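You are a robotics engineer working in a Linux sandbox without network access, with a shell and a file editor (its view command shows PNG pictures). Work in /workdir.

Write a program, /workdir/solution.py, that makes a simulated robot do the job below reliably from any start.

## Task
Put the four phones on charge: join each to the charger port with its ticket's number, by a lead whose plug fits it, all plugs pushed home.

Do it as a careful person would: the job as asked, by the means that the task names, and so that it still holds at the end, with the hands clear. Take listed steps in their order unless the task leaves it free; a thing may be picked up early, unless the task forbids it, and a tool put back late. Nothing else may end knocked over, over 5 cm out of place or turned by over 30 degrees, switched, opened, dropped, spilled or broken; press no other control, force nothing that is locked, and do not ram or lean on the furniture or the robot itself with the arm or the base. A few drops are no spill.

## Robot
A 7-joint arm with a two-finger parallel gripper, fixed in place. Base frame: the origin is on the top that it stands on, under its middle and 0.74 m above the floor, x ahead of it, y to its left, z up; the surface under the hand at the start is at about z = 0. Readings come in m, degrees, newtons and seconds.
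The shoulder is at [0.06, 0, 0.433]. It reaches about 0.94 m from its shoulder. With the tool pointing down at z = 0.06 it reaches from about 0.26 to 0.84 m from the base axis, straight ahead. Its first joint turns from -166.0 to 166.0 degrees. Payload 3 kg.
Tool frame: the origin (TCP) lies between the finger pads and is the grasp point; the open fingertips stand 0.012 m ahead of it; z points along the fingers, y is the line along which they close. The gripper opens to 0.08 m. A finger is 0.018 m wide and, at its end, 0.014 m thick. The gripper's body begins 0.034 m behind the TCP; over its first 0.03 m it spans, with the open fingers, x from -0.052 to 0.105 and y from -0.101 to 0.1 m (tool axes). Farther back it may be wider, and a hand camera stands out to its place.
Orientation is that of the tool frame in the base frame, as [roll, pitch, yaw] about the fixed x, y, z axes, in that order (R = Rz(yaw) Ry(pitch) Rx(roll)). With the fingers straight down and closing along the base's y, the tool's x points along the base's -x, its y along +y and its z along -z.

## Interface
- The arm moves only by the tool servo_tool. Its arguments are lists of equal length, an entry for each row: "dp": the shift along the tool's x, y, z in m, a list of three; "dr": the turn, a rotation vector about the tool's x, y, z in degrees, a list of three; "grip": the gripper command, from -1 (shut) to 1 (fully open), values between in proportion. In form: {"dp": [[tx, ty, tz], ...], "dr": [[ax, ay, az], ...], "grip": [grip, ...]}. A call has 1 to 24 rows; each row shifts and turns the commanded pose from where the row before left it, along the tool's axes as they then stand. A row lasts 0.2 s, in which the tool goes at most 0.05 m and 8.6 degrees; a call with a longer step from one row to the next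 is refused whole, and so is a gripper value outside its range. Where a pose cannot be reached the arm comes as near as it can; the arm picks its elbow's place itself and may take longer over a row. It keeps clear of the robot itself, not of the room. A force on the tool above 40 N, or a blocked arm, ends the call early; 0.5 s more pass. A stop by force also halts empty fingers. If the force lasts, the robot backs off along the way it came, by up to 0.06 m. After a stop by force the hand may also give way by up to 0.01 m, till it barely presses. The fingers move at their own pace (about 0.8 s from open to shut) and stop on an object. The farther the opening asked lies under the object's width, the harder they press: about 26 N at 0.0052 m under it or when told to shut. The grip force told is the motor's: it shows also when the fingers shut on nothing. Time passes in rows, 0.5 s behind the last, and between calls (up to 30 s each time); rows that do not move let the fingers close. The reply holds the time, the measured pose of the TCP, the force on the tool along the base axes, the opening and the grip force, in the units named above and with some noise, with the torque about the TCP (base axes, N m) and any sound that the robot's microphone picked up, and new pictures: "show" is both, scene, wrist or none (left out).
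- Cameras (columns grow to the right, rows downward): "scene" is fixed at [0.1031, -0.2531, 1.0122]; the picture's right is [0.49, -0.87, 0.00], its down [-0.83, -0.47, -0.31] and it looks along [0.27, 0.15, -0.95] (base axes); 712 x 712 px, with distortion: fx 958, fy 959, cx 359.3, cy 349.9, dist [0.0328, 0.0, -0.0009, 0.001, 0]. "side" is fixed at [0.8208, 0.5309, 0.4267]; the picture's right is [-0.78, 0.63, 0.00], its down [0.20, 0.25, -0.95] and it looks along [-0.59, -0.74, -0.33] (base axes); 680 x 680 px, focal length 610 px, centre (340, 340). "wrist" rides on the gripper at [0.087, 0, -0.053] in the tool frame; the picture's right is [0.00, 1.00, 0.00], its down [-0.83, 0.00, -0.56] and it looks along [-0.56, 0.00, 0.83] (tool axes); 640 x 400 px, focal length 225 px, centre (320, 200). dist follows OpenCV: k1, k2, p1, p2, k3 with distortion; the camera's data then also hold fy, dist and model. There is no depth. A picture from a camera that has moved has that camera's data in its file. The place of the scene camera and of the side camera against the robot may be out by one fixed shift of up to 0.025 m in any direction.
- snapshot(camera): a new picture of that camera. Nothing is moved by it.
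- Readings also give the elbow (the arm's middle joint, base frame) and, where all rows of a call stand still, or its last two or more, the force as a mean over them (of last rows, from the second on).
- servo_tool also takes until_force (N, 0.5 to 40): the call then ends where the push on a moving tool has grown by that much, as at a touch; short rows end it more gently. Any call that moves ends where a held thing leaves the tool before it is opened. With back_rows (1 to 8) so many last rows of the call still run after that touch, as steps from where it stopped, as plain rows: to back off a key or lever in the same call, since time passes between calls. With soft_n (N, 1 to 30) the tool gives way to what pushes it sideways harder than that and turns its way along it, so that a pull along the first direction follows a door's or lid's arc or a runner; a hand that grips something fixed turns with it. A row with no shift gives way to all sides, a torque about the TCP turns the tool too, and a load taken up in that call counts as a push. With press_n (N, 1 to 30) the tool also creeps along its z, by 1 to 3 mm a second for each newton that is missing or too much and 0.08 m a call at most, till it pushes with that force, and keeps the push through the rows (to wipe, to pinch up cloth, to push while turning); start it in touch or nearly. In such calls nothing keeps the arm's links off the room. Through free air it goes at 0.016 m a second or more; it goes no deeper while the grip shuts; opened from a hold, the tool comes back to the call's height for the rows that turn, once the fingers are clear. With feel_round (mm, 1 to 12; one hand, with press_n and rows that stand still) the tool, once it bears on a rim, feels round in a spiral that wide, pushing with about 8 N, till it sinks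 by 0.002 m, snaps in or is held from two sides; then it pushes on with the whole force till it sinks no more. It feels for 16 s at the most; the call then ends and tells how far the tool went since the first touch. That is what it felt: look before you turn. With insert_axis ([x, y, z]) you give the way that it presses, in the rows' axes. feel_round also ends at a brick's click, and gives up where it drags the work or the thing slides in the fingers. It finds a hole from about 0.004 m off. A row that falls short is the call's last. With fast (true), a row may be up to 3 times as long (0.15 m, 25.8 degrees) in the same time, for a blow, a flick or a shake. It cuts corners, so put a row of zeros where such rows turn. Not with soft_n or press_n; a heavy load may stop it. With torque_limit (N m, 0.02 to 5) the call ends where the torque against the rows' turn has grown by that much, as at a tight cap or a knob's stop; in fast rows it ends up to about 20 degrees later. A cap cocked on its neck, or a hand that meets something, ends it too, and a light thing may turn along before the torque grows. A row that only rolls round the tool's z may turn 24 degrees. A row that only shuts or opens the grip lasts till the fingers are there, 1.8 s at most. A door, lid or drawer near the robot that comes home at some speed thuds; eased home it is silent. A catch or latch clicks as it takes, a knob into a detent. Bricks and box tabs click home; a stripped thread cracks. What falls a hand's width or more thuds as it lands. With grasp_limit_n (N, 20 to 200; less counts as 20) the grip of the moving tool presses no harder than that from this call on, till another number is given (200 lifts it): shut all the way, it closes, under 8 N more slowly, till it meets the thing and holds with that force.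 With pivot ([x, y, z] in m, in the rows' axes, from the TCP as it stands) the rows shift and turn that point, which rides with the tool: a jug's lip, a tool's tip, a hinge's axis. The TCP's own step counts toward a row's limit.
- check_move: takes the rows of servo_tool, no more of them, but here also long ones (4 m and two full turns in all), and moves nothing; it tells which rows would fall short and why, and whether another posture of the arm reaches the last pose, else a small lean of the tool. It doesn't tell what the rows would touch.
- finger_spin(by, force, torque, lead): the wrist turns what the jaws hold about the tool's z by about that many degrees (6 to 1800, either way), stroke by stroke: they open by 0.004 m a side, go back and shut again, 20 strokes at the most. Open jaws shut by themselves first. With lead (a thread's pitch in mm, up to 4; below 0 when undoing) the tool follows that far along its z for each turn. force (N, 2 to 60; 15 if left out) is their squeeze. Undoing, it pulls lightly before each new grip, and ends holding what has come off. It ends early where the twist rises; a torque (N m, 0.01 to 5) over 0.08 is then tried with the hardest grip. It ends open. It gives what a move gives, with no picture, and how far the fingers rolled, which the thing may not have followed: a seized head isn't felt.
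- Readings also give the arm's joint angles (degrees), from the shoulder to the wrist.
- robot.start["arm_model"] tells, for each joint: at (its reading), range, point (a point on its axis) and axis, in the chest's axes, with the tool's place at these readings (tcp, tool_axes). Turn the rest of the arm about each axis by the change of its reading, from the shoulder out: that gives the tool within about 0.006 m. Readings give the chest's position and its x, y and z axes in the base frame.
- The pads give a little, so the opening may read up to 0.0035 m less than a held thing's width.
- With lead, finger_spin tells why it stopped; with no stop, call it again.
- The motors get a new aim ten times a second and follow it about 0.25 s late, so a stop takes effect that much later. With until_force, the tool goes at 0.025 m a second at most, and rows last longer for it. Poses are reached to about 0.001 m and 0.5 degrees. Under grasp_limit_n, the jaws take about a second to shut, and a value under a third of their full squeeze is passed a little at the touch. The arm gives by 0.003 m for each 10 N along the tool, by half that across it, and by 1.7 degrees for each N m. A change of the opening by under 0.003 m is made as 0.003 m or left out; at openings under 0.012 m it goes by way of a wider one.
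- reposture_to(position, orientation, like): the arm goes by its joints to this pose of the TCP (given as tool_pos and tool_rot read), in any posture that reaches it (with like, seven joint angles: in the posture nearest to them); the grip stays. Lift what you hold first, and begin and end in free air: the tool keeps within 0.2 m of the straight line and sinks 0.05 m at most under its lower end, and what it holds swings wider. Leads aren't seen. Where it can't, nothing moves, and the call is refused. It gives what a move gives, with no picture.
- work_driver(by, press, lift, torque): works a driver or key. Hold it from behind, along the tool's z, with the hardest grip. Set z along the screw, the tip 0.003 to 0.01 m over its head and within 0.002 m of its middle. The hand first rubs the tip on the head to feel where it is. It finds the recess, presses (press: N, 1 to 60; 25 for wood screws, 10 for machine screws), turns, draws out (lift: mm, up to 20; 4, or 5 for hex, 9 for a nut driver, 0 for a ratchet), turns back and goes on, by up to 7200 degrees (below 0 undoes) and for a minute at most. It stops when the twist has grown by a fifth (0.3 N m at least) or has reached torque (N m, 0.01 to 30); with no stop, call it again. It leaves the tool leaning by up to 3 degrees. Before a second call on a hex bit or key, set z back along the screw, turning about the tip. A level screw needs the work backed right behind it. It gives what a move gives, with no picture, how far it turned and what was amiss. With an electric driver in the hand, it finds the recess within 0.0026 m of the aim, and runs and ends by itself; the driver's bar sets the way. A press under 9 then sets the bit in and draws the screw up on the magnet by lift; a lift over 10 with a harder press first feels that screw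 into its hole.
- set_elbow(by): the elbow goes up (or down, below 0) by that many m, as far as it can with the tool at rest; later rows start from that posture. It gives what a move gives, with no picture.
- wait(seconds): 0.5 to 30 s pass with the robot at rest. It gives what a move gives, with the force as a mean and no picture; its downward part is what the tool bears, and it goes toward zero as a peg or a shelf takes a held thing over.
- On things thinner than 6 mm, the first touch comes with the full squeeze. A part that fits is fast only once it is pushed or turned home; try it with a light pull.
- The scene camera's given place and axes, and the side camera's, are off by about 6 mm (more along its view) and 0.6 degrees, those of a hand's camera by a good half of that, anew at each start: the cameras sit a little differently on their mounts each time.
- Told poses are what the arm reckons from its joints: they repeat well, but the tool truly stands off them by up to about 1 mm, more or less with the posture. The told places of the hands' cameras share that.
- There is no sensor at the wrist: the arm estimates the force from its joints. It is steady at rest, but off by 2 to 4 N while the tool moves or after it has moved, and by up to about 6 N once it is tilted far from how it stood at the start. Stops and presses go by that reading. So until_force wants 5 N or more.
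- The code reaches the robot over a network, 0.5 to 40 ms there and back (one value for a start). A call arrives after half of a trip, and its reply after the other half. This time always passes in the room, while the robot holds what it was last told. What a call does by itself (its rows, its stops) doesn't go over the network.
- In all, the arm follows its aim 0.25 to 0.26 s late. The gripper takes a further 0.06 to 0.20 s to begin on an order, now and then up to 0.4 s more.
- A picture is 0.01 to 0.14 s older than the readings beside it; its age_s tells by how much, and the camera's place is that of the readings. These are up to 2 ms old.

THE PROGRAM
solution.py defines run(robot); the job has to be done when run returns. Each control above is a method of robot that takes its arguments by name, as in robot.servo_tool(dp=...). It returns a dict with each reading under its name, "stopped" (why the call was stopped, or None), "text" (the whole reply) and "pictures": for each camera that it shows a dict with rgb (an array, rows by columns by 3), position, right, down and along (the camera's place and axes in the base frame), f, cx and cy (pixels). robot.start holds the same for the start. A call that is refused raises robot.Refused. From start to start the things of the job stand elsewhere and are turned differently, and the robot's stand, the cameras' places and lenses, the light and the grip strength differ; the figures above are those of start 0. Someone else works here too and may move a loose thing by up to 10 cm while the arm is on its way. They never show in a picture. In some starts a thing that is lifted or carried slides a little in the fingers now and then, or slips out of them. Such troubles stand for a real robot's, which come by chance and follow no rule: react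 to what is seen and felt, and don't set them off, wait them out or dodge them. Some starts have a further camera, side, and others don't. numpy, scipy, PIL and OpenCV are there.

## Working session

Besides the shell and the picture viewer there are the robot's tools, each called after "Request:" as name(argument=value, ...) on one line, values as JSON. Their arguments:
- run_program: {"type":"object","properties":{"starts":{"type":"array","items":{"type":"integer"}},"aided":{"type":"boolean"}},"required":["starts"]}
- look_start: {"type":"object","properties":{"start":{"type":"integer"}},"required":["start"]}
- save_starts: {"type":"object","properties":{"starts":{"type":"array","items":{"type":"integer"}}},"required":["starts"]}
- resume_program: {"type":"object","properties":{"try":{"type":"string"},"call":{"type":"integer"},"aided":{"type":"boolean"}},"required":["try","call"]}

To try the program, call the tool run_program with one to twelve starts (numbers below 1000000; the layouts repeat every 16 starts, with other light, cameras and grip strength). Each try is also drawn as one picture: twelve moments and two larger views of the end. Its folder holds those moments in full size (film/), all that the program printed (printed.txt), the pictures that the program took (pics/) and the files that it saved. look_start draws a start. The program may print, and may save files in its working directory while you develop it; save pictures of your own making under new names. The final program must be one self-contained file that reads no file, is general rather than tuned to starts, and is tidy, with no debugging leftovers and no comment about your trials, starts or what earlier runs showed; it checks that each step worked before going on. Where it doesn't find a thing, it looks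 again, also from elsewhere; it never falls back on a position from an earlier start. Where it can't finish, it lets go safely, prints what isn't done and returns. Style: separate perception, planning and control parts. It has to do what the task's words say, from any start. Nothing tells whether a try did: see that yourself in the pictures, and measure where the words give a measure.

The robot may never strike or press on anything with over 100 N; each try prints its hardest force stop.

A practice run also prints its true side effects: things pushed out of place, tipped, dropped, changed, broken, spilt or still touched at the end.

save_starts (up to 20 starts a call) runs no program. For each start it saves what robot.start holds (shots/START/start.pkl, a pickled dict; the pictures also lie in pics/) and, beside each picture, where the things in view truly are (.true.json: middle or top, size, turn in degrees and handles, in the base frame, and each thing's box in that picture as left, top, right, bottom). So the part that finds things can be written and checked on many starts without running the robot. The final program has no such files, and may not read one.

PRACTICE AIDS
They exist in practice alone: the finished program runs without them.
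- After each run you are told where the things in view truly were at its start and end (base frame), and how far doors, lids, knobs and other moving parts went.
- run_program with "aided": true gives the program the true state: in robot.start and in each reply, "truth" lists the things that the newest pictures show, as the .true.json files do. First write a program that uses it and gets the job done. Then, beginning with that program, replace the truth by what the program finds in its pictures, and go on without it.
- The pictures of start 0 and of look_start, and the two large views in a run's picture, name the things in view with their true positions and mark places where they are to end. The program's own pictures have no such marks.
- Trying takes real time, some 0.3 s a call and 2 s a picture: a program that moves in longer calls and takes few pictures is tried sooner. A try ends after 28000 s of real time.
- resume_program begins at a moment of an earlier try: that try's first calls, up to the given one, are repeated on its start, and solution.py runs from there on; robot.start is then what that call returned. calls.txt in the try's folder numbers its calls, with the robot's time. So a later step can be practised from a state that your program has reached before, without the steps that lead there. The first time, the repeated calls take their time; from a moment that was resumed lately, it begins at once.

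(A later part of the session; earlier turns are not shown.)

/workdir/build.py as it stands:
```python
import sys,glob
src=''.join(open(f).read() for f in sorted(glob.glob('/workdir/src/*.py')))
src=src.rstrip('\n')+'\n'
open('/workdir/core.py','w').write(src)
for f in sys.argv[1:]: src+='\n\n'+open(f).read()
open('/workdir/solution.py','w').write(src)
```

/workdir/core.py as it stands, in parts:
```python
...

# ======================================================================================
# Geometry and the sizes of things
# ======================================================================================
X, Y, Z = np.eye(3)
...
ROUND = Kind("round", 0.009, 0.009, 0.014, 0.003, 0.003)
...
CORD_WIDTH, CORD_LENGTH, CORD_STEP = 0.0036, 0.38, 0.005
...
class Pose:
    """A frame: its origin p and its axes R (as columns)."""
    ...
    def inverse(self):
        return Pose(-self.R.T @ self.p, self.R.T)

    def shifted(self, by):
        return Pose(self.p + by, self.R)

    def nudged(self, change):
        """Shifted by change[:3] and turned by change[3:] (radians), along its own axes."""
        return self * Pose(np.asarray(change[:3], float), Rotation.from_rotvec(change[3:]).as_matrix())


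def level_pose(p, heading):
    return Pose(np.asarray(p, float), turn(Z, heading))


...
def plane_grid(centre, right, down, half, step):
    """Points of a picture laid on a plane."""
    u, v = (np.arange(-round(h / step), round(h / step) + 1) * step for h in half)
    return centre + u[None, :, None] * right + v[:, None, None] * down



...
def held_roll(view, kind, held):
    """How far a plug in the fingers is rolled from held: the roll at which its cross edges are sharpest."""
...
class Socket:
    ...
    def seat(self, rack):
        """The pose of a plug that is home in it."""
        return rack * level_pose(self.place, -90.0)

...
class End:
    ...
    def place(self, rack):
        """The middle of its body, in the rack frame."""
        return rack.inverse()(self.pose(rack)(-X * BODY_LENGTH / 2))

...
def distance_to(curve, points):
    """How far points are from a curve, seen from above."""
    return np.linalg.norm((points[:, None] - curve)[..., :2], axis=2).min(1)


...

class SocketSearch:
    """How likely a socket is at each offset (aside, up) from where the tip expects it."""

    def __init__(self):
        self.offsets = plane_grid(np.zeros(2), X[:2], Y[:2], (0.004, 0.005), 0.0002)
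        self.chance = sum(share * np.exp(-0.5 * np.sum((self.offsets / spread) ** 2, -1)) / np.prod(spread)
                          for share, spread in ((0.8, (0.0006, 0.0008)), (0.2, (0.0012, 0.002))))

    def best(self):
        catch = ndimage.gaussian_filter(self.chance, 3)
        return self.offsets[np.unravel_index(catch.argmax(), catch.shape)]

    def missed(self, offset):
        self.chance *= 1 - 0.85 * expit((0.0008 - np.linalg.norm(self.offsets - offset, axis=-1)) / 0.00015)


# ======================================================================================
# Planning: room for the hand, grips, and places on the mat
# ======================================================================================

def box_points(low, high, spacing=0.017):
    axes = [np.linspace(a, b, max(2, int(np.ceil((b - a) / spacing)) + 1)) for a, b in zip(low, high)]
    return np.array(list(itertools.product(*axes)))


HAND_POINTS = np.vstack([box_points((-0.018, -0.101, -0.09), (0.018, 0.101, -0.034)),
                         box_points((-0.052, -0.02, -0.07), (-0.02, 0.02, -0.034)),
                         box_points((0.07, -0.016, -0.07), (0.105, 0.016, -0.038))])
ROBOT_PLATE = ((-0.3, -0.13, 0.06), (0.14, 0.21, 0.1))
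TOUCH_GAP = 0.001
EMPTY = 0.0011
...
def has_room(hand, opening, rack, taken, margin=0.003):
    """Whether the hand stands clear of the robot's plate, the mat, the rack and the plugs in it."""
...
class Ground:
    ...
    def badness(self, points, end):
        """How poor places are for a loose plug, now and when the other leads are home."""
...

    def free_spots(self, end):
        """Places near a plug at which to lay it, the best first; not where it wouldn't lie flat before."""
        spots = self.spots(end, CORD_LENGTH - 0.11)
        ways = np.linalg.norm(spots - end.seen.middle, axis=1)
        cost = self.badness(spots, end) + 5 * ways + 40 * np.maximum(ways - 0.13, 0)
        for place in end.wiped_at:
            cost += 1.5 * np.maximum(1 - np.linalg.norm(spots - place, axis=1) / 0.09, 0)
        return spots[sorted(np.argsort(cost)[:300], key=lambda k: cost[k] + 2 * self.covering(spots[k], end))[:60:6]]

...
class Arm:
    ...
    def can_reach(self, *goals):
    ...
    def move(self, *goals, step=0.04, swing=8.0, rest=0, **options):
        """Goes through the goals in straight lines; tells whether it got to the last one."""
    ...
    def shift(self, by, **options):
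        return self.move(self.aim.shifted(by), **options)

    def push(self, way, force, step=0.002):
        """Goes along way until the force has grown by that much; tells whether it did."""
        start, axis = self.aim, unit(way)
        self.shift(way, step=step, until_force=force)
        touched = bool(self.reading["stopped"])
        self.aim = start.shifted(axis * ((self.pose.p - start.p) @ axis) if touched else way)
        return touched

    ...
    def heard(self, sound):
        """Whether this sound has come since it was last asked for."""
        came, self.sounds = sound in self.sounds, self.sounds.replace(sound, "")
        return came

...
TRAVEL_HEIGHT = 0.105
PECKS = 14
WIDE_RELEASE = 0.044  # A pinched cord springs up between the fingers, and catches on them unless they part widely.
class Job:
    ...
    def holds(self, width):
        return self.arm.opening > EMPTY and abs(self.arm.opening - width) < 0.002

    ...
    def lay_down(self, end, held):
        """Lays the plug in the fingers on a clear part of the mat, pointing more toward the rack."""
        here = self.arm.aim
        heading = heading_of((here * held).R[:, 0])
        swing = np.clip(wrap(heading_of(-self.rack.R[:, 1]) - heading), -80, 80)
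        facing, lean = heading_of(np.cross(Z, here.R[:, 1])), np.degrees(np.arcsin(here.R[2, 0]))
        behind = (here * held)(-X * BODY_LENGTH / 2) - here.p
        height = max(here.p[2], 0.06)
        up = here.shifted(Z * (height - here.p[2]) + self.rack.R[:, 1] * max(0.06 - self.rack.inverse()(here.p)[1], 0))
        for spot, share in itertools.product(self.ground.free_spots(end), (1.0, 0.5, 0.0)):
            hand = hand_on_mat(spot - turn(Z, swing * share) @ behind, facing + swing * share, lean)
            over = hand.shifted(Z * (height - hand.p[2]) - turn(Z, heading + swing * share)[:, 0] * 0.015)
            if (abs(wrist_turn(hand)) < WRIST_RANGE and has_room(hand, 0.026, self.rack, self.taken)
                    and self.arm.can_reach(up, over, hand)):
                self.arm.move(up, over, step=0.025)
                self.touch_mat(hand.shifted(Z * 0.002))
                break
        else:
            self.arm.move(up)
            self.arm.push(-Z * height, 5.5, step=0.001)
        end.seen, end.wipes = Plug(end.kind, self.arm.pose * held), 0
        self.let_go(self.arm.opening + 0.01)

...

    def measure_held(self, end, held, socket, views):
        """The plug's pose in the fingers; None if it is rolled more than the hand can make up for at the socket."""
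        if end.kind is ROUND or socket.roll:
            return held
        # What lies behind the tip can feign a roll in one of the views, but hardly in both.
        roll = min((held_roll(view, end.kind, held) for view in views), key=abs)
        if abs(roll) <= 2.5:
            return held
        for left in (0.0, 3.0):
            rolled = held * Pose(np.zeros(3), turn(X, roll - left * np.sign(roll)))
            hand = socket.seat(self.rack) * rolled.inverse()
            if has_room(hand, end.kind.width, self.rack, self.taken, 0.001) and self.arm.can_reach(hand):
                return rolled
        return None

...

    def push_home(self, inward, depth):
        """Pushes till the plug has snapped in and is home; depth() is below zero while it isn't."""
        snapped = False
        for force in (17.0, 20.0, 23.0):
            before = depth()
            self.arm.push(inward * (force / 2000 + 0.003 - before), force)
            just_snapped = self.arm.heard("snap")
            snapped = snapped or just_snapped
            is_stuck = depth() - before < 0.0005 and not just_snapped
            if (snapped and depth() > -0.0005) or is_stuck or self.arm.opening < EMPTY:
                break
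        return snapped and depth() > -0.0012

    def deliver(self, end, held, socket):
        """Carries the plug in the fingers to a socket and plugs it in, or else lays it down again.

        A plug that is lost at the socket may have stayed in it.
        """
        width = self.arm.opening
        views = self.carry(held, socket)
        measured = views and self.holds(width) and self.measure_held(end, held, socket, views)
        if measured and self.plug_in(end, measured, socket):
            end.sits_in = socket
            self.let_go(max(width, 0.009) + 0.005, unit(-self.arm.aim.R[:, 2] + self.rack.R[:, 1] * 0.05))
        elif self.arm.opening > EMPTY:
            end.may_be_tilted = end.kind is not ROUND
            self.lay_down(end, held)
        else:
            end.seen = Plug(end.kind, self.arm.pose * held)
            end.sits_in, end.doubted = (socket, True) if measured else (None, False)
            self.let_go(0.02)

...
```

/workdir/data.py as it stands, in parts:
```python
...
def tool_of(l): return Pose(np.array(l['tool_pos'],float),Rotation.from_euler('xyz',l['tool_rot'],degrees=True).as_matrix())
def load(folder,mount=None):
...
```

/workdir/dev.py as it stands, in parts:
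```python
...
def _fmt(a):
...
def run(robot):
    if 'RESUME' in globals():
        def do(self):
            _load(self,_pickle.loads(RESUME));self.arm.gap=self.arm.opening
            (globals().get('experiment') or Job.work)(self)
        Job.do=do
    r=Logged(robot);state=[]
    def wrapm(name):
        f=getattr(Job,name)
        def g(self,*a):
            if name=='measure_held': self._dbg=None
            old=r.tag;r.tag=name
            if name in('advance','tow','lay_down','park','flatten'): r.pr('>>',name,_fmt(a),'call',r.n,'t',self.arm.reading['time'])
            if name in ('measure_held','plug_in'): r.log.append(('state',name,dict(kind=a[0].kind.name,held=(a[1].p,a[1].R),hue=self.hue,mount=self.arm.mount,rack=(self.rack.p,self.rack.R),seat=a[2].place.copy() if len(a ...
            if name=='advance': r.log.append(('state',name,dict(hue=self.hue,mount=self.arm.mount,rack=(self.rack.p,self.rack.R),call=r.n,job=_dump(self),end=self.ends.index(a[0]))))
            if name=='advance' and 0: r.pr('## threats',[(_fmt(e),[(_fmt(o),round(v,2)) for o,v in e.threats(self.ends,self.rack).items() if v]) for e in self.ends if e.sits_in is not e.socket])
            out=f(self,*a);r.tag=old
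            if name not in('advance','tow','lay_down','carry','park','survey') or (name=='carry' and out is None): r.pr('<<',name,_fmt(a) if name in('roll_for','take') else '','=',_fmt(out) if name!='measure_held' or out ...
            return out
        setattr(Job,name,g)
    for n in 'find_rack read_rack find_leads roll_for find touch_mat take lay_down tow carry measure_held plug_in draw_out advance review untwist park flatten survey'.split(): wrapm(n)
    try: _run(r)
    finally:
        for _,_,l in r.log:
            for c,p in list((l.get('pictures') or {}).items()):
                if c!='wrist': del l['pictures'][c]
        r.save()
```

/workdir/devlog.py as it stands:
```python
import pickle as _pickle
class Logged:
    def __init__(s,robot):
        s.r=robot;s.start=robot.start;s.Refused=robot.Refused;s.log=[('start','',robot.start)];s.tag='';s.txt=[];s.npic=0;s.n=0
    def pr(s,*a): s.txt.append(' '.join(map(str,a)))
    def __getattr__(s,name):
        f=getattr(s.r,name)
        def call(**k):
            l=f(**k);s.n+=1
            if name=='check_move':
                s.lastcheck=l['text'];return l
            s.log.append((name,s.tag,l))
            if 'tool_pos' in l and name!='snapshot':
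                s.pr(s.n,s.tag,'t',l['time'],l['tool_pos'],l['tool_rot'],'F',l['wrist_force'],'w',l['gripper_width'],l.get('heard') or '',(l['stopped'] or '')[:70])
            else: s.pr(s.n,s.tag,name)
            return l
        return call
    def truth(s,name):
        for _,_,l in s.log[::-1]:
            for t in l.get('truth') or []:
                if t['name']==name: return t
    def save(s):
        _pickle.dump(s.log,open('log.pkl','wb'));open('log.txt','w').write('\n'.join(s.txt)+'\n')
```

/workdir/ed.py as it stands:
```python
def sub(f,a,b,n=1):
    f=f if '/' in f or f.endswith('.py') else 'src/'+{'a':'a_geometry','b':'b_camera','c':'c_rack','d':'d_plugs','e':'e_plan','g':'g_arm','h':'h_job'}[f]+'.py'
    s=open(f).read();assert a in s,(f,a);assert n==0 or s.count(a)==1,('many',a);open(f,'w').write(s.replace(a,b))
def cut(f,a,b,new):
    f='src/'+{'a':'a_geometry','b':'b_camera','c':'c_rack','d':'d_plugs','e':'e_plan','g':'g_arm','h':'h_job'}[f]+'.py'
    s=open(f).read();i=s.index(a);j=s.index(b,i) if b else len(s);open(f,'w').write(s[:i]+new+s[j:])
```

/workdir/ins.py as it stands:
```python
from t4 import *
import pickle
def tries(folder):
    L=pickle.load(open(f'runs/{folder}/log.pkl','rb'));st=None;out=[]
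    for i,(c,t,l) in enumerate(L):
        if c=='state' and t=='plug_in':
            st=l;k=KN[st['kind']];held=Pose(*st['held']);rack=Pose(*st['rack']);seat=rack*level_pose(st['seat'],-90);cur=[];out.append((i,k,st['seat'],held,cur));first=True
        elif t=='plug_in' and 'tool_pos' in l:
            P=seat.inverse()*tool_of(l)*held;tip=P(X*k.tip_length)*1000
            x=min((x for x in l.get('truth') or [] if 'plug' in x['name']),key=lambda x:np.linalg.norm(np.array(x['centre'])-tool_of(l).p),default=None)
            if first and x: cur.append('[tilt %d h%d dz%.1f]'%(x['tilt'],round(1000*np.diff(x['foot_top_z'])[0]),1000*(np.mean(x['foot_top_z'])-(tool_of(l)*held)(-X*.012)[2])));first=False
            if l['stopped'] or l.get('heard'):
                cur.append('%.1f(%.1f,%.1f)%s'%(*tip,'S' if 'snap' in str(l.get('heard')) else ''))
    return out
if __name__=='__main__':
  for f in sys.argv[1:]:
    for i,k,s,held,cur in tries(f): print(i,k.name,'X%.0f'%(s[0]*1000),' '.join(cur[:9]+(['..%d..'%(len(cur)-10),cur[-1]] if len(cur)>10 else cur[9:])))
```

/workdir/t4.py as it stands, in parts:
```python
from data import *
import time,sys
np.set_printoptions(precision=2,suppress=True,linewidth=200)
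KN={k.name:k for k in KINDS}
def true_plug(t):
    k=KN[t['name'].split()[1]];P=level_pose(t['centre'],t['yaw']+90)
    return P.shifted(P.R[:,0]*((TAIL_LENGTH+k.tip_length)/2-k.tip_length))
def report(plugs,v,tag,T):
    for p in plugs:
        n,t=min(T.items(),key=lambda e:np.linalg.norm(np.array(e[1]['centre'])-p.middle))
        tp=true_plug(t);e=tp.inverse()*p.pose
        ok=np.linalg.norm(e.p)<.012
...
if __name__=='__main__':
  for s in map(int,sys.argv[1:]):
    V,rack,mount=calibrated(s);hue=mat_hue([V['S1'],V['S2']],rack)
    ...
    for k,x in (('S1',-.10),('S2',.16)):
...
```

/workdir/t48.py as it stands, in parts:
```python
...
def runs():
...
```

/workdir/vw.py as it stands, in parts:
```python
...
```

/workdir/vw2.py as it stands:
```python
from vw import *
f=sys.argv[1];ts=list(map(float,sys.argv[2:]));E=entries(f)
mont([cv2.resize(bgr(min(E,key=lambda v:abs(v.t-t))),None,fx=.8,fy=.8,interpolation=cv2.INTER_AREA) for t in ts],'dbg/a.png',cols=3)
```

View /workdir/dbg/a.png

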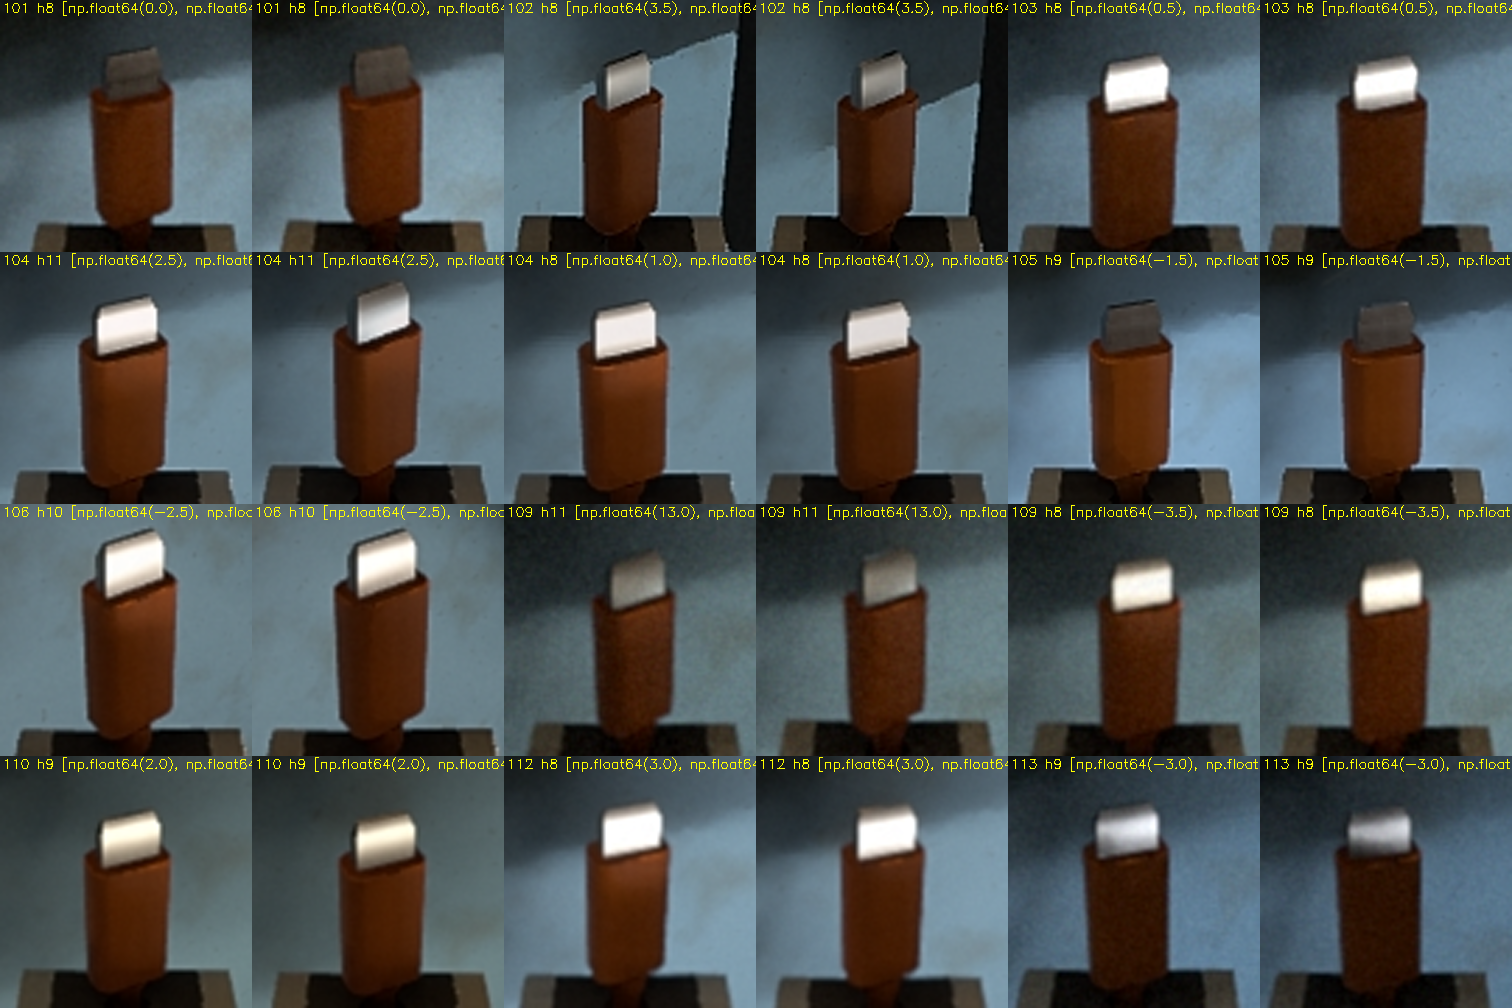

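```bash
cd /workdir; export OMP_NUM_THREADS=1; cat > t49.py <<'E'
from t48 import *
from ins import tries
import collections
C=collections.defaultdict(list)
for n in runs():
    for i,k,s,held,cur in tries(n):
        ok=any('S' in c for c in cur)
        key=(k.name,'white' if s[0]<-.19 else 'x')
        if ok: C[key].append([float(x) for x in cur[-1].split('(')[1].split(')')[0].split(',')]+[len(cur)])
        if len(cur)>8 and 'tilt 9' in cur[0] or len(cur)>8 and ok: print(n[4:],k.name,'X%.0f'%(s[0]*1000),' '.join(cur))
for k,v in C.items(): v=np.array(v);print(k,len(v),v.mean(0).round(2),v.std(0).round(2))
E
python3 t49.py
```

```text
start67 flat X-196 [tilt 91 h10 dz-0.6] -2.5(3.3,-0.6) -1.1(0.2,0.1) -0.1(0.2,-0.0) 0.1(0.5,-0.1) 0.2(-0.4,-0.9) 0.6(-0.2,-0.7) 0.1(-0.4,0.4) 3.9(0.0,0.3)S
start76 flat X-197 [tilt 92 h9 dz0.4] 0.5(3.8,-0.3) 0.7(0.4,0.1) 1.4(0.1,-0.2) 0.9(0.4,0.6) 1.7(-0.1,-0.8) 2.3(-0.5,0.4) 6.6(-0.4,0.4)S 6.9(-0.2,0.2)
start73 flat X-197 [tilt 86 h10 dz1.6] 2.7(3.1,-0.5) 1.1(-0.3,0.2) 1.6(0.5,0.1) 1.9(0.5,-0.7) 2.0(0.3,1.0) 1.5(-0.3,-0.4) 2.9(-0.2,-1.2) 7.3(0.1,-1.2)S 7.4(-0.1,-1.2)
start86 wide X-51 [tilt 91 h9 dz-0.1] 0.3(3.6,-0.4) 1.0(0.5,0.6) 1.3(0.3,-0.3) 1.6(0.2,-0.1) 0.9(0.0,0.2) 1.0(0.3,-0.1) 2.1(-0.2,-0.8) 7.3(0.1,-0.7) 9.8(-0.0,-0.7)S
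start86 flat X197 [tilt 96 h12 dz3.5] 2.4(3.3,-0.8) 2.4(-0.2,0.1) 2.5(-0.1,-1.1) 2.6(0.4,0.5) 2.1(-0.5,0.4) 2.2(0.3,-0.8) 2.3(0.0,1.2) 2.3(-1.1,-0.9) 2.2(1.3,-0.9) 2.5(1.3,0.1) 2.3(-0.8,1.2) 2.3(-0.0,-2.5) 2.4(0.5,1.2) 2.3(-0.8,-0.0)
start89 wide X-51 [tilt 90 h11 dz0.6] 0.2(2.4,0.1) -1.1(-0.2,0.3) -1.0(0.6,-0.5) -1.3(-0.2,-0.3) -0.6(0.5,0.6) -1.0(-0.3,1.3) -1.3(-0.7,-1.1) -1.3(0.3,-0.9) -1.0(-1.3,0.5) 0.4(0.5,1.4) 0.5(0.2,1.3) -0.9(-0.1,-1.5) 0.5(0.5,0.4) 0.6(0.4,0.5) -0.0(0.7,-1.3) 0.7(0.6,-1.5) 2.4(0.7,-0.8) 8.6(0.4,-1.2)S
start89 flat X197 [tilt 83 h14 dz1.6] 0.4(3.8,0.2) 0.6(0.1,-0.1) 1.6(-0.3,0.3) 2.2(-0.2,0.7) 2.4(0.1,0.9) 1.9(-0.0,-1.7) 2.0(0.1,-1.7) 1.5(0.4,0.1) 2.4(0.8,0.8) 3.8(0.7,1.1) 6.7(0.5,0.6)S
start95 wide X-17 [tilt 90 h9 dz0.3] -0.5(4.1,-0.0) 1.8(0.1,-0.1) 1.8(0.3,-0.0) 1.4(0.2,0.1) 1.7(0.3,0.2) 1.7(0.2,0.6) 1.9(0.1,0.7) 1.6(0.2,-0.6) 2.1(0.4,-0.6) 0.5(-0.7,-0.2) 2.1(-0.0,0.2) 9.5(-0.0,0.5)S
start97 flat X197 [tilt 91 h9 dz-0.1] 1.1(3.6,0.6) 3.2(-0.3,-0.1) 3.5(-0.2,0.3) 3.4(0.1,0.2) 3.5(-0.1,0.6) 3.5(0.7,-0.7) 5.8(0.5,-0.6)S 7.5(0.3,-0.7)
start101 flat X197 [tilt 80 h15 dz1.4] 1.1(4.0,-0.1) 1.3(0.0,0.1) 1.3(-0.1,-0.2) 3.5(-0.0,1.5) 3.9(-0.1,1.4) 1.3(0.4,-0.7) 3.4(-0.6,1.0) 6.4(-0.6,0.3)S 7.5(-0.6,0.4)
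start102 flat X-196 [tilt 90 h8 dz-0.3] 1.8(2.9,-0.6) 2.4(-0.3,0.2) 2.2(-0.5,-1.0) 2.0(-0.4,-0.5) 2.2(-0.6,0.3) 1.9(0.2,0.0) 2.3(0.0,0.7) 1.6(0.6,-1.5) 3.0(0.6,-0.9) 7.5(0.4,-0.8)S 7.7(0.4,-0.6)
start103 wide X-17 [tilt 90 h9 dz-0.5] -0.8(4.2,0.1) 0.1(-0.1,0.6) 0.5(-0.2,0.0) 0.8(-0.0,-0.7) 0.9(-0.2,-0.3) -0.7(0.6,-0.3) 1.0(-0.0,0.2) -0.7(0.0,0.9) -0.3(0.3,-0.2) 1.1(-0.2,-0.9) 1.3(-0.2,-0.9) -0.3(0.4,2.0) 2.7(-0.5,0.3) 8.6(-0.5,0.2)S
start103 flat X-197 [tilt 91 h8 dz-0.4] 0.8(3.6,0.1) 1.4(-0.2,0.3) 1.0(0.3,-0.1) 1.7(-0.4,-0.1) 1.3(-0.5,-1.3) 0.8(-0.1,1.9) 0.8(0.6,1.6) 0.9(0.7,-0.2) 0.7(0.7,-1.5) 0.8(-0.4,1.0) 3.0(-1.1,-0.7) 7.3(-1.1,-0.5)S
start104 flat X-197 [tilt 92 h11 dz-0.5] -1.9(3.6,-0.2) -0.9(-0.2,-0.4) -0.7(0.5,-0.2) -0.4(0.0,-0.1) -0.2(0.4,0.1) -0.6(0.2,0.2) -0.4(0.3,0.3) -0.8(-0.2,0.2) -0.5(0.1,0.4) -0.6(0.1,0.5) -0.5(0.4,0.6) -1.9(0.4,-1.7) -0.5(0.1,0.9) -0.4(0.2,0.9) -0.8(-0.3,-1.4) -0.7(0.1,-1.3) -1.9(1.3,-1.2) -0.9(-0.8,0.6) -0.9(-0.6,0.8) -0.7(0.1,1.0) -0.6(0.2,1.1) -1.5(0.6,-0.5) -0.9(-1.1,-1.3) -0.8(-1.4,-0.8)
start104 flat X-197 [tilt 91 h8 dz0.2] 0.3(3.9,-0.3) 0.5(-0.3,-0.7) 0.9(-0.1,-0.5) 0.6(-0.1,0.2) 1.1(-0.0,0.8) 0.5(0.4,-0.7) 0.8(-0.1,-0.2) 0.6(0.6,-0.2) 2.5(-0.3,0.5) 6.6(0.1,0.5)S
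start105 wide X-51 [tilt 90 h10 dz-0.0] 0.0(3.7,0.1) 1.8(0.2,-0.0) 2.0(0.0,0.1) 1.7(-0.2,0.2) 2.3(-0.1,0.2) 2.2(-0.0,0.6) 1.7(0.0,-1.1) 1.9(0.0,-0.9) 1.7(-0.3,0.7) 1.9(-0.2,0.9) 0.6(0.3,0.9) 1.6(-0.4,-0.8) 3.0(-0.3,-0.7) 3.0(-0.3,-0.6) 0.4(1.0,-0.4) 1.6(-0.6,0.2) 2.1(-0.5,0.2) 2.2(-0.4,0.4) 1.2(0.1,1.2) 0.2(0.4,-1.5) 1.7(-0.7,-0.2) 3.0(-0.6,-0.3) 3.1(-0.6,-0.2) 0.2(1.3,0.3) 2.3(-0.2,1.6) 4.0(-0.3,1.6) 4.9(-0.6,1.6) 4.9(-0.6,1.8)
start105 flat X-198 [tilt 91 h8 dz0.4] -2.8(3.0,-0.4) -1.5(-0.1,0.2) -1.4(-0.2,-0.0) -1.1(-0.6,-0.8) -1.0(-0.7,-0.7) -1.3(-0.2,-0.6) -1.2(-0.3,-0.5) -1.1(-0.4,-0.0) -1.1(-0.5,0.1) -1.2(-0.4,0.3) -1.2(-0.3,0.4) -1.2(0.2,0.2) -1.1(0.2,0.3) -1.2(0.2,1.4) -1.1(0.3,1.5) -3.0(0.6,-1.1) -2.9(0.8,-0.6) -2.2(0.5,0.4) -1.8(-0.4,1.2) -1.3(-0.5,0.9) -1.3(-0.4,0.8) -1.2(-1.0,-2.7) -1.1(-1.1,-2.7) -2.9(1.4,0.6)
start106 wide X17 [tilt 90 h9 dz1.0] -0.9(3.7,0.4) 1.3(0.0,-0.2) 1.2(-0.2,-0.1) 0.9(0.2,0.0) 1.3(-0.0,0.2) 0.5(-0.5,0.4) 1.1(-0.4,0.6) 1.1(-0.5,0.6) 1.0(0.3,-0.6) 1.1(0.0,-0.5) 1.5(-0.2,0.2) 3.3(-0.1,0.3) 7.4(-0.0,0.6)S 8.8(-0.2,0.3)
start106 flat X-197 [tilt 92 h10 dz-0.1] -3.6(3.4,-0.2) -1.0(-0.3,-0.7) -1.0(-0.5,-0.7) -1.3(-0.3,-0.3) -1.0(-0.5,-0.3) -0.7(-0.5,0.3) -0.6(-0.5,0.2) -0.7(-0.2,-0.0) -0.7(-0.2,-0.1) -1.1(-0.5,0.3) -0.8(-0.5,0.3) -1.4(-0.3,-0.0) -1.0(-0.4,0.0) -1.4(-0.4,-0.2) -1.0(-0.7,0.0) -2.5(0.2,0.2) -0.8(-0.1,0.3) 0.4(-0.3,0.2)S 2.9(0.1,0.1)
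start109 flat X-198 [tilt 92 h11 dz-0.2] -1.2(3.7,-0.0) 0.1(0.4,-0.1) 0.2(0.9,0.4) 0.0(0.5,0.5) 0.5(0.3,0.9) 0.5(0.3,1.1) 0.3(0.3,-0.1) 0.2(0.7,0.2) 1.5(0.4,0.4) 1.5(0.6,0.4) 1.2(0.4,0.1) 1.5(0.1,0.1) 1.6(0.6,-0.1) 1.8(0.9,0.1) 0.9(0.4,-0.0) 1.6(0.8,0.1) 1.8(0.5,0.2) 1.2(0.4,-1.2) 1.6(0.8,-0.5) 1.5(0.6,0.4) 1.5(0.5,0.6) 1.1(0.4,0.2) 1.6(0.7,0.4) 1.6(0.2,0.6) 1.6(0.3,0.3) 1.6(-0.1,0.5) 1.5(0.0,0.1) 1.9(0.6,0.4) 1.4(-0.2,0.4) 1.5(0.1,0.5)
start128 flat X-196 [tilt 91 h9 dz-0.2] 1.5(3.7,0.7) 2.1(0.2,0.3) 2.2(-0.2,0.2) 2.2(0.1,-0.5) 1.8(0.2,2.1) 1.7(-0.2,-0.3) 1.8(-0.0,-0.4) 1.6(-0.5,1.2) 1.8(0.1,-0.8) 1.7(1.0,0.7) 2.1(-0.7,-1.5) 1.5(-0.5,0.5) 1.5(0.9,-0.5) 1.6(-1.1,0.3)
start128 wide X17 [tilt 79 h17 dz2.0] 0.7(3.6,-0.3) 1.0(-0.2,-0.2) 1.4(0.2,1.3) 1.1(0.3,0.4) 1.5(0.2,-0.5) 2.3(-0.8,-0.2) 4.9(-0.5,0.1) 5.1(-0.5,0.1) 2.4(0.1,-0.8) 8.4(-0.1,-1.4)S 9.6(-0.1,-1.3) 9.5(-0.1,-1.3)
start128 wide X-51 [tilt 90 h9 dz2.5] 0.4(3.4,0.2) 2.4(-0.4,-0.3) 2.5(-0.4,-0.2) 2.1(-0.0,0.1) 2.3(-0.1,0.0) 0.3(0.2,0.7) 2.5(-0.0,-0.5) 2.7(-0.1,-0.5) 2.4(-0.1,-0.7) 2.6(-0.1,-0.7) 3.2(0.1,1.6)
start99 wide X51 [tilt 81 h14 dz1.8] 0.1(3.1,0.1) 1.8(0.3,1.0) 3.9(-0.1,0.9) 4.3(-0.1,0.9) 1.9(-0.1,0.1) 4.3(-0.1,0.7) 4.7(-0.1,0.7) 2.1(-0.1,-0.2) 5.1(0.1,0.1) 5.3(0.1,0.4) 1.1(0.2,0.2) 5.2(0.0,0.2) 5.4(0.0,0.2) 2.5(-0.2,-0.3) 7.6(-0.2,-0.2) 9.3(0.1,-0.4)S
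('wide', 'x') 171 [0.16 0.19 4.67] [0.31 0.34 2.21]
('flat', 'x') 92 [-0.06  0.14  4.37] [0.29 0.42 1.23]
('flat', 'white') 42 [ 0.22 -0.04  5.86] [0.41 0.48 3.26]
('round', 'x') 85 [0.03 0.01 4.05] [0.37 0.27 0.26]
```

```bash
cd /workdir; export OMP_NUM_THREADS=1; python3 vw2.py 026_start128 262 326 340 352 360 410 452 676 730; grep -n "carry\|advance\|lay_down" runs/026_start128/log.txt | awk -F: '$1>225 && $1<300' | cut -c1-190
```

```text
226:224 lay_down t 314.4 [0.3917, -0.0913, 0.0604] [-180.0, -9.1, -135.0] F [-1.7, -0.1, -0.9] w 0.0044  
230:227 lay_down t 319.5 [0.3807, -0.1023, 0.0161] [-180.0, -9.2, -135.0] F [-1.0, 0.9, 2.2] w 0.0143  
231:229 lay_down t 322.2 [0.3811, -0.1029, 0.2094] [-180.0, -9.1, -135.0] F [0.5, 0.7, -0.2] w 0.0145  
232:>> advance [End(flat,[10, -12])] call 229 t 322.2
245:240 advance t 336.6 [0.383, -0.1131, 0.0549] [179.9, -8.0, -166.7] F [-1.0, -1.6, -1.8] w 0.0108  
246:242 carry t 339.8 [0.5315, -0.2994, 0.0612] [-179.9, -7.9, -135.4] F [-2.2, 2.4, -0.3] w 0.0108 pop 
247:243 carry snapshot
248:244 carry t 340.8 [0.5145, -0.3169, 0.062] [-179.9, -7.9, -135.4] F [0.2, 0.7, 0.1] w 0.0108  
249:245 carry snapshot
259:253 advance t 354.1 [0.4892, -0.3431, 0.0445] [179.9, -7.9, -135.3] F [-0.4, 1.2, 0.7] w 0.0156  
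260:255 advance t 355.9 [0.4924, -0.3392, 0.2099] [179.9, -7.8, -135.4] F [-0.3, -0.3, -0.1] w 0.0156  
272:>> advance [End(wide,[11, -4])] call 270 t 366.6
279:>> advance [End(flat,[10, -12])] call 277 t 374.4
285:284 carry t 386.1 [0.266, -0.0117, 0.0646] [157.6, -9.3, -131.4] F [1.1, -1.3, -0.8] w 0.0041  
286:285 carry snapshot
287:286 carry t 387.1 [0.2494, -0.0274, 0.0645] [157.6, -9.3, -131.4] F [2.8, 0.7, -1.0] w 0.0041  
288:287 carry snapshot
296:293 advance t 396.6 [0.2204, -0.0551, 0.04] [157.9, -9.3, -131.4] F [1.2, -0.4, 0.6] w 0.014  
297:295 advance t 401.3 [0.2312, -0.0571, 0.2094] [157.6, -9.3, -131.4] F [0.4, -0.7, -1.1] w 0.014  
```

View /workdir/dbg/a.png

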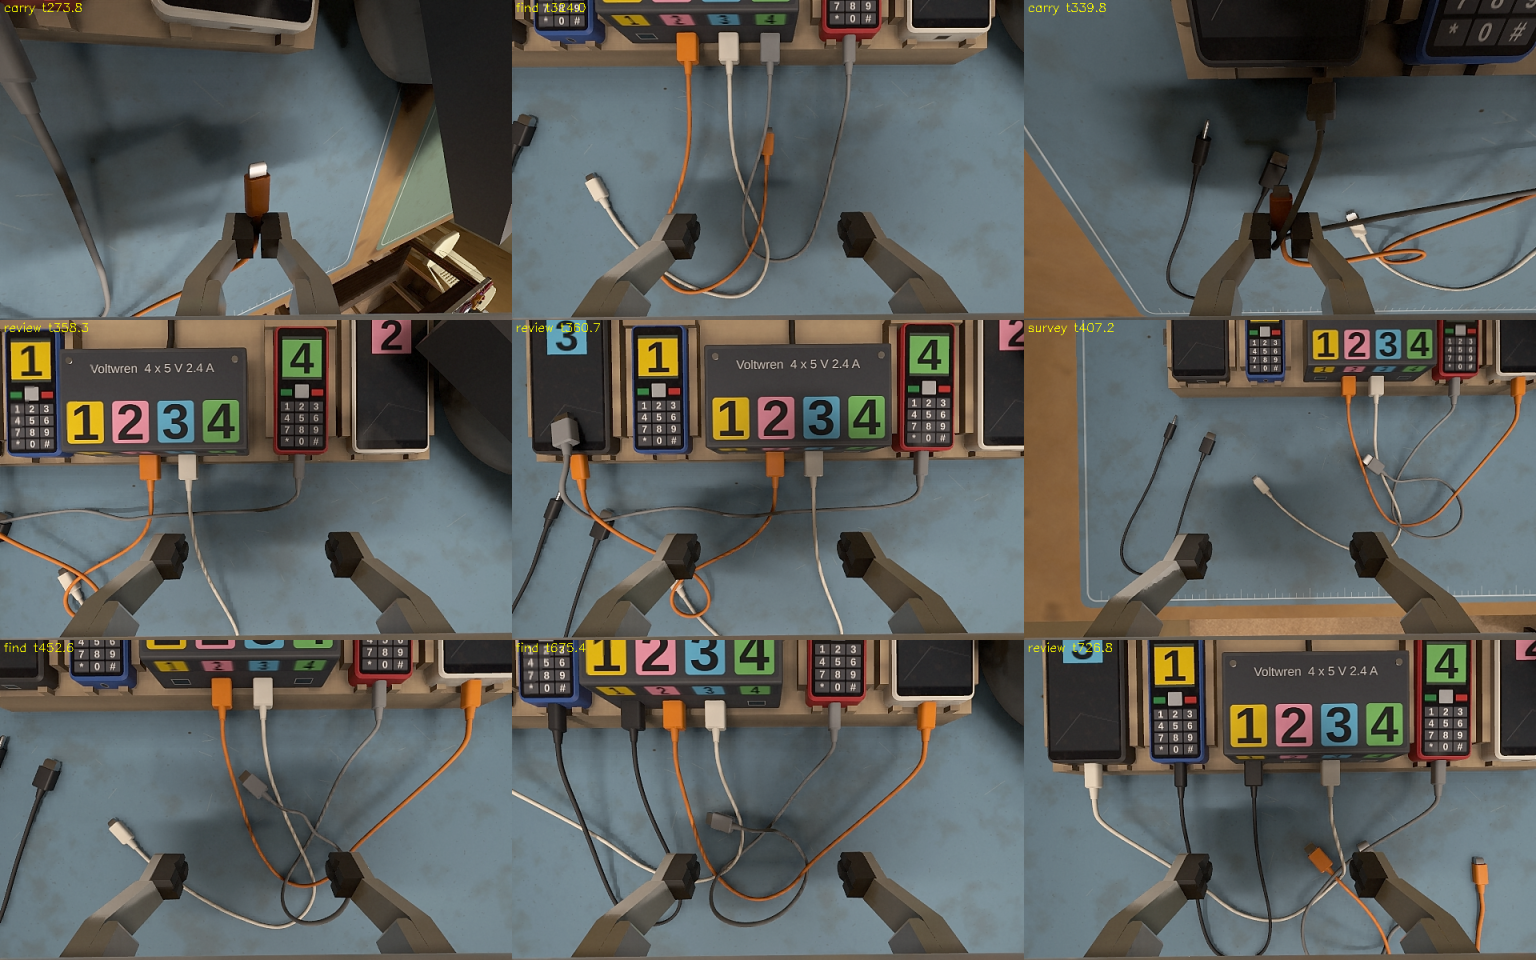

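```bash
cd /workdir; export OMP_NUM_THREADS=1; cat > t50.py <<'E'
from t48 import *
import collections
def pecks(folder):
    L=pickle.load(open(f'runs/{folder}/log.pkl','rb'));out=[]
    for i,(c,t,l) in enumerate(L):
        if c=='state' and t=='plug_in':
            k=KN[l['kind']];held=Pose(*l['held']);seat=Pose(*l['rack'])*level_pose(l['seat'],-90);cur=[];out.append((k,l['seat'],cur));was=False
        elif t=='plug_in' and 'tool_pos' in l:
            tip=(seat.inverse()*tool_of(l)*held)(X*k.tip_length)*1000
            if l['stopped']: cur.append((*tip,not was,'snap' in str(l.get('heard'))))
            was=bool(l['stopped'])
    return out
D=collections.defaultdict(list)
for n in runs():
    for k,s,cur in pecks(n):
        c=np.array(cur,float)
        if len(c) and c[:,4].any():
            fin=c[-1,1:3]
            for j in range(1,len(c)):
                if c[j,3]: 
                    nxt=c[j+1:j+4];m=0
                    while m<len(nxt) and not nxt[m,3]: m+=1
                    D[k.name].append((*(c[j,1:3]-fin),c[j,0]-c[0,0],m>0,nxt[:m,4].any() if m else 0))
im=np.full((900,1500,3),255,np.uint8)
for a,(k,v) in enumerate(D.items()):
    v=np.array(v,float);print(k,len(v))
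    for nm,d in(('cheb',np.abs(v[:,:2]).max(1)),('eucl',np.linalg.norm(v[:,:2],axis=1))):
      for lo,hi in zip((0,.3,.5,.7,.9,1.2,1.6,2),(.3,.5,.7,.9,1.2,1.6,2,9)):
        m=(d>=lo)&(d<hi)
        if m.any(): print('  ',nm,lo,hi,m.sum(),'depth',np.percentile(v[m,2],[10,50,90]).round(1),'pushed',int(v[m,3].sum()),'snapped',int(v[m,4].sum()))
E
python3 t50.py
```

```text
wide 244
   cheb 0 0.3 122 depth [1.4 1.9 3.2] pushed 117 snapped 114
   cheb 0.3 0.5 46 depth [0.1 1.8 3.1] pushed 36 snapped 32
   cheb 0.5 0.7 35 depth [-0.1  1.3  2. ] pushed 22 snapped 20
   cheb 0.7 0.9 14 depth [-0.1  0.6  1.8] pushed 4 snapped 3
   cheb 0.9 1.2 13 depth [-0.5  0.3  1.8] pushed 4 snapped 1
   cheb 1.2 1.6 7 depth [-0.6  0.4  1.7] pushed 3 snapped 1
   cheb 1.6 2 4 depth [-1.1 -0.2  0.5] pushed 0 snapped 0
   cheb 2 9 3 depth [-0.9  0.2  0.6] pushed 1 snapped 0
   eucl 0 0.3 106 depth [1.4 1.9 3.1] pushed 102 snapped 99
   eucl 0.3 0.5 53 depth [1.  1.9 3.1] pushed 47 snapped 45
   eucl 0.5 0.7 37 depth [-0.1  1.5  2.1] pushed 24 snapped 20
   eucl 0.7 0.9 14 depth [-0.1  0.6  1.4] pushed 3 snapped 3
   eucl 0.9 1.2 17 depth [-0.9  0.4  1.9] pushed 6 snapped 3
   eucl 1.2 1.6 9 depth [-0.6  0.4  1.7] pushed 4 snapped 1
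   eucl 1.6 2 3 depth [-0.6 -0.1  0.3] pushed 0 snapped 0
   eucl 2 9 5 depth [-1.2  0.2  0.6] pushed 1 snapped 0
flat 203
   cheb 0 0.3 79 depth [1.2 2.5 3.3] pushed 77 snapped 73
   cheb 0.3 0.5 41 depth [1.1 2.4 2.8] pushed 39 snapped 33
   cheb 0.5 0.7 28 depth [0.  2.  2.9] pushed 17 snapped 14
   cheb 0.7 0.9 23 depth [0.2 0.9 2.6] pushed 10 snapped 6
   cheb 0.9 1.2 13 depth [0.2 0.8 2.4] pushed 5 snapped 2
   cheb 1.2 1.6 12 depth [-1.4  0.1  0.8] pushed 1 snapped 0
   cheb 1.6 2 3 depth [-0.1  0.1  0.5] pushed 0 snapped 0
   cheb 2 9 4 depth [-0.5 -0.   1. ] pushed 1 snapped 0
   eucl 0 0.3 58 depth [1.5 2.5 3.3] pushed 58 snapped 54
   eucl 0.3 0.5 52 depth [1.2 2.4 2.9] pushed 49 snapped 45
   eucl 0.5 0.7 28 depth [0.7 2.4 2.9] pushed 24 snapped 20
   eucl 0.7 0.9 26 depth [-0.1  0.7  2.5] pushed 9 snapped 5
   eucl 0.9 1.2 13 depth [0.5 0.9 2.6] pushed 5 snapped 4
   eucl 1.2 1.6 18 depth [-1.2  0.2  2.5] pushed 4 snapped 0
   eucl 1.6 2 3 depth [0.  0.1 0.5] pushed 0 snapped 0
   eucl 2 9 5 depth [-0.5 -0.   0.9] pushed 1 snapped 0
round 85
   cheb 0 0.3 38 depth [8.6 9.2 9.9] pushed 38 snapped 38
   cheb 0.3 0.5 32 depth [8.2 9.4 9.9] pushed 32 snapped 31
   cheb 0.5 0.7 9 depth [7.8 9.  9.6] pushed 9 snapped 9
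   cheb 0.7 0.9 4 depth [ 7.8  9.1 10.6] pushed 4 snapped 4
   cheb 0.9 1.2 2 depth [8.9 9.1 9.3] pushed 2 snapped 2
   eucl 0 0.3 30 depth [8.7 9.2 9.9] pushed 30 snapped 30
   eucl 0.3 0.5 37 depth [ 8.3  9.4 10. ] pushed 37 snapped 36
   eucl 0.5 0.7 12 depth [8.  9.1 9.5] pushed 12 snapped 12
   eucl 0.7 0.9 4 depth [ 7.8  9.1 10.6] pushed 4 snapped 4
   eucl 0.9 1.2 2 depth [8.9 9.1 9.3] pushed 2 snapped 2
```

```bash
cd /workdir; export OMP_NUM_THREADS=1; cp -r src src_v26; cat ed.py; cat > e1.py <<'E'
from ed import *
cut('e','class SocketSearch:','# ======================================================================================\n# Planning: room','''class SocketSearch:
    """How likely a socket is at each offset (aside, up) from where the tip expects it, and the plug at each roll."""

    def __init__(self, rolls, likeliest):
        self.offsets = plane_grid(np.zeros(2), X[:2], Y[:2], (0.004, 0.005), 0.0002)
        self.chance = sum(share * np.exp(-0.5 * np.sum((self.offsets / spread) ** 2, -1)) / np.prod(spread)
                          for share, spread in ((0.8, (0.0006, 0.0008)), (0.2, (0.0012, 0.002))))
        self.rolls = {roll: 1 / (25 + (roll - likeliest) ** 2) for roll in rolls}

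    @property
    def roll(self):
        return max(self.rolls, key=self.rolls.get)

    def best(self):
        catch = ndimage.gaussian_filter(self.chance, 3)
        return self.offsets[np.unravel_index(catch.argmax(), catch.shape)]

    def nearness(self, offset):
        return expit((0.0008 - np.linalg.norm(self.offsets - offset, axis=-1)) / 0.00015)

    def missed(self, offset):
        self.chance *= 1 - 0.85 * self.nearness(offset)

    def stalled(self, offset):
        """The tip went into the socket's mouth and no farther, which is mostly because the plug is rolled."""
        self.chance *= 0.5 + 0.5 * self.nearness(offset)
        self.rolls[self.roll] *= 0.15


''')
cut('e','    def free_spots(self, end):','        for place in end.wiped_at:','''    def free_spots(self, end, now):
        """Places at which to lay a plug, near where it is now or was taken up; the best first.

        Those where it wouldn't lie flat before are poorer.
        """
        spots = self.spots(end, CORD_LENGTH - 0.11)
        ways = distance_to(np.array([now, end.seen.middle]), spots)
        cost = self.badness(spots, end) + 5 * ways + 40 * np.maximum(ways - 0.13, 0)
''')
sub('h','self.ground.free_spots(end)','self.ground.free_spots(end, here.p)')
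cut('h','    def measure_held(','    def push_home(','''    def plan_search(self, end, held, socket, views):
        """The search for a socket; None if the plug is rolled in the fingers more than the hand can make up for."""
        def is_free(roll):
            hand = socket.seat(self.rack).nudged([0, 0, 0, -np.radians(roll), 0, 0]) * held.inverse()
            return has_room(hand, self.arm.opening, self.rack, self.taken, 0.001) and self.arm.can_reach(hand)

        if end.kind is ROUND:
            return SocketSearch([0.0], 0.0)
        # What lies behind the tip can feign a roll in one of the views, but hardly in both.
        seen = min((held_roll(view, end.kind, held) for view in views), key=abs)
        seen *= abs(seen) > 2.5
        rolls = [roll for roll in seen + np.arange(-16, 17, 4) if roll == 0 or is_free(roll)]
        return SocketSearch(rolls, seen) if any(abs(roll - seen) < 9 for roll in rolls) else None

    def plug_in(self, end, held, socket, search):
        """Feels for the socket with light pecks; tells whether the plug went home.

        The first peck of each round is on the face beside the socket, to learn how deep that lies.
        """
        arm, seat, width, length = self.arm, socket.seat(self.rack), self.arm.opening, end.kind.tip_length
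        inward, beside = seat.R[:, 0], 0.0034

        def tip():
            return (seat.inverse() * arm.pose * held)(X * length)

        def hand_at(depth, aside, up):
            return seat.nudged([depth - length, aside, up, -np.radians(search.roll), 0, 0]) * held.inverse()

        arm.heard("snap")
        path = [hand_at(-0.012, beside, tip()[2]), hand_at(-0.012, beside, 0.0), hand_at(-0.007, beside, 0.0)]
        for peck in range(ROUNDS * PECKS):
            if not arm.move(*path, step=0.012) or not self.holds(width):
                break
            if not arm.push(inward * (length + 0.018), 8.0, step=0.0015) or not self.holds(width):
                break
            touch = tip()
            if peck % PECKS == 0:
                faces = [touch[0]]
            elif touch[0] < np.median(faces) + 0.0009:
                faces.append(touch[0])
                search.missed(touch[1:])
            elif self.push_home(inward, lambda: tip()[0] - np.median(faces) - length):
                socket.place[0] = self.rack.inverse()((arm.pose * held).p)[0]
                return True
            else:
                search.stalled(tip()[1:])
            clear, (aside, up) = np.median(faces) - 0.003, search.best()
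            aside += beside * ((peck + 1) % PECKS == 0)
            path = [arm.aim.shifted(inward * (clear - tip()[0])), hand_at(clear, aside, up)]
        arm.shift(-inward * (tip()[0] + 0.025), step=0.01)
        return False

''')
sub('h','PECKS = 14','ROUNDS, PECKS = 3, 8')
sub('h','''        measured = views and self.holds(width) and self.measure_held(end, held, socket, views)
        if measured and self.plug_in(end, measured, socket):''','''        search = views and self.holds(width) and self.plan_search(end, held, socket, views)
        if search and self.plug_in(end, held, socket, search):''')
sub('h','(socket, True) if measured else','(socket, True) if search else')
E
python3 e1.py; sed -i "s/name=='measure_held': self._dbg=None/name=='xx': pass/; s/if name in ('measure_held','plug_in'): r.log.append(('state',name,/if name in ('plan_search','plug_in'): r.log.append(('state',name.replace('plan_search','measure_held'),/; s/carry measure_held plug_in/carry plan_search plug_in/" dev.py
python3 - <<'E'
s=open('/workdir/dev.py').read()
a=s.index("_fmt(out) if name!='measure_held'");b=s.index("\n",a)
s=s[:a]+"_fmt(out) if name!='plan_search' or out is None else 'roll %.1f'%out.roll+' of %.0f..%.0f'%(min(out.rolls),max(out.rolls)))"+s[b:]
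open('/workdir/dev.py','w').write(s)
E
cat sm.py; python3 build.py devlog.py dev.py
```

```text
def sub(f,a,b,n=1):
    f=f if '/' in f or f.endswith('.py') else 'src/'+{'a':'a_geometry','b':'b_camera','c':'c_rack','d':'d_plugs','e':'e_plan','g':'g_arm','h':'h_job'}[f]+'.py'
    s=open(f).read();assert a in s,(f,a);assert n==0 or s.count(a)==1,('many',a);open(f,'w').write(s.replace(a,b))
def cut(f,a,b,new):
    f='src/'+{'a':'a_geometry','b':'b_camera','c':'c_rack','d':'d_plugs','e':'e_plan','g':'g_arm','h':'h_job'}[f]+'.py'
    s=open(f).read();i=s.index(a);j=s.index(b,i) if b else len(s);open(f,'w').write(s[:i]+new+s[j:])
import sys,re
for f in sys.argv[1:]:
    print('==',f);line=''
    for l in open(f'runs/{f}/log.txt'):
        l=l.strip()
        if l.startswith('>> advance'):
            print(line);m=re.match(r'>> advance \[End\((\w+),(.*)\)\] call (\d+) t (.*)',l);line=f'{m[3]} t{float(m[4]):.0f} {m[1]}{m[2]}:'
        elif l.startswith('>>'): line+=' '+l.split()[1].upper()+(re.search(r'End(\(.*?\))',l)[1] if 'park' in l else '')
        elif l.startswith('<< find '): line+=' '+(re.sub(r'.*Plug\(\w+,\[(.*), [\d.]+\],(.*)\)\]',r'(\1 \2)',l) if 'Plug' in l else 'NOTFOUND')
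        elif l.startswith('<< take'): line+=' '+re.sub(r'<< take .*Grip\(lean (.*),cost.*= (.*)',r'take[\1]=\2',l)
        elif l.startswith('<< plug_in'): line+=' in='+l.split()[-1]
        elif l.startswith('<< measure_held') and 'roll 0.0' not in l and 'roll -0.0' not in l: line+=' '+l.split('= ')[-1]
        elif l.startswith('<< flatten') and 'False' in l: line+='=False'
        elif l.startswith('<< draw_out'): line+=' out'+('=None' if 'None' in l else '')
        elif l.startswith('<< review'): line+=' review='+l.split()[-1]
        elif l.startswith('<< untwist'): line+=' untwist'
        elif l.startswith('<< carry'): line+=' carry=False'
        elif l.startswith('<< roll_for') and '0.0000' not in l.split()[-1][:6]: line+=' '+l[3:]
        elif 'passed its limit' in l or 'blocked' in l: line+=' !!FORCE(%s %s)'%tuple(l.split()[:2])
        elif (' pop' in l and 'draw_out' not in l) or 'thud' in l: line+=' !!SOUND(%s)'%' '.join(l.split()[:2]+l.split()[-1:])
        elif 'left the' in l or 'slid' in l: line+=' !!SLIP(%s)'%l.split()[0]
    print(line)
```

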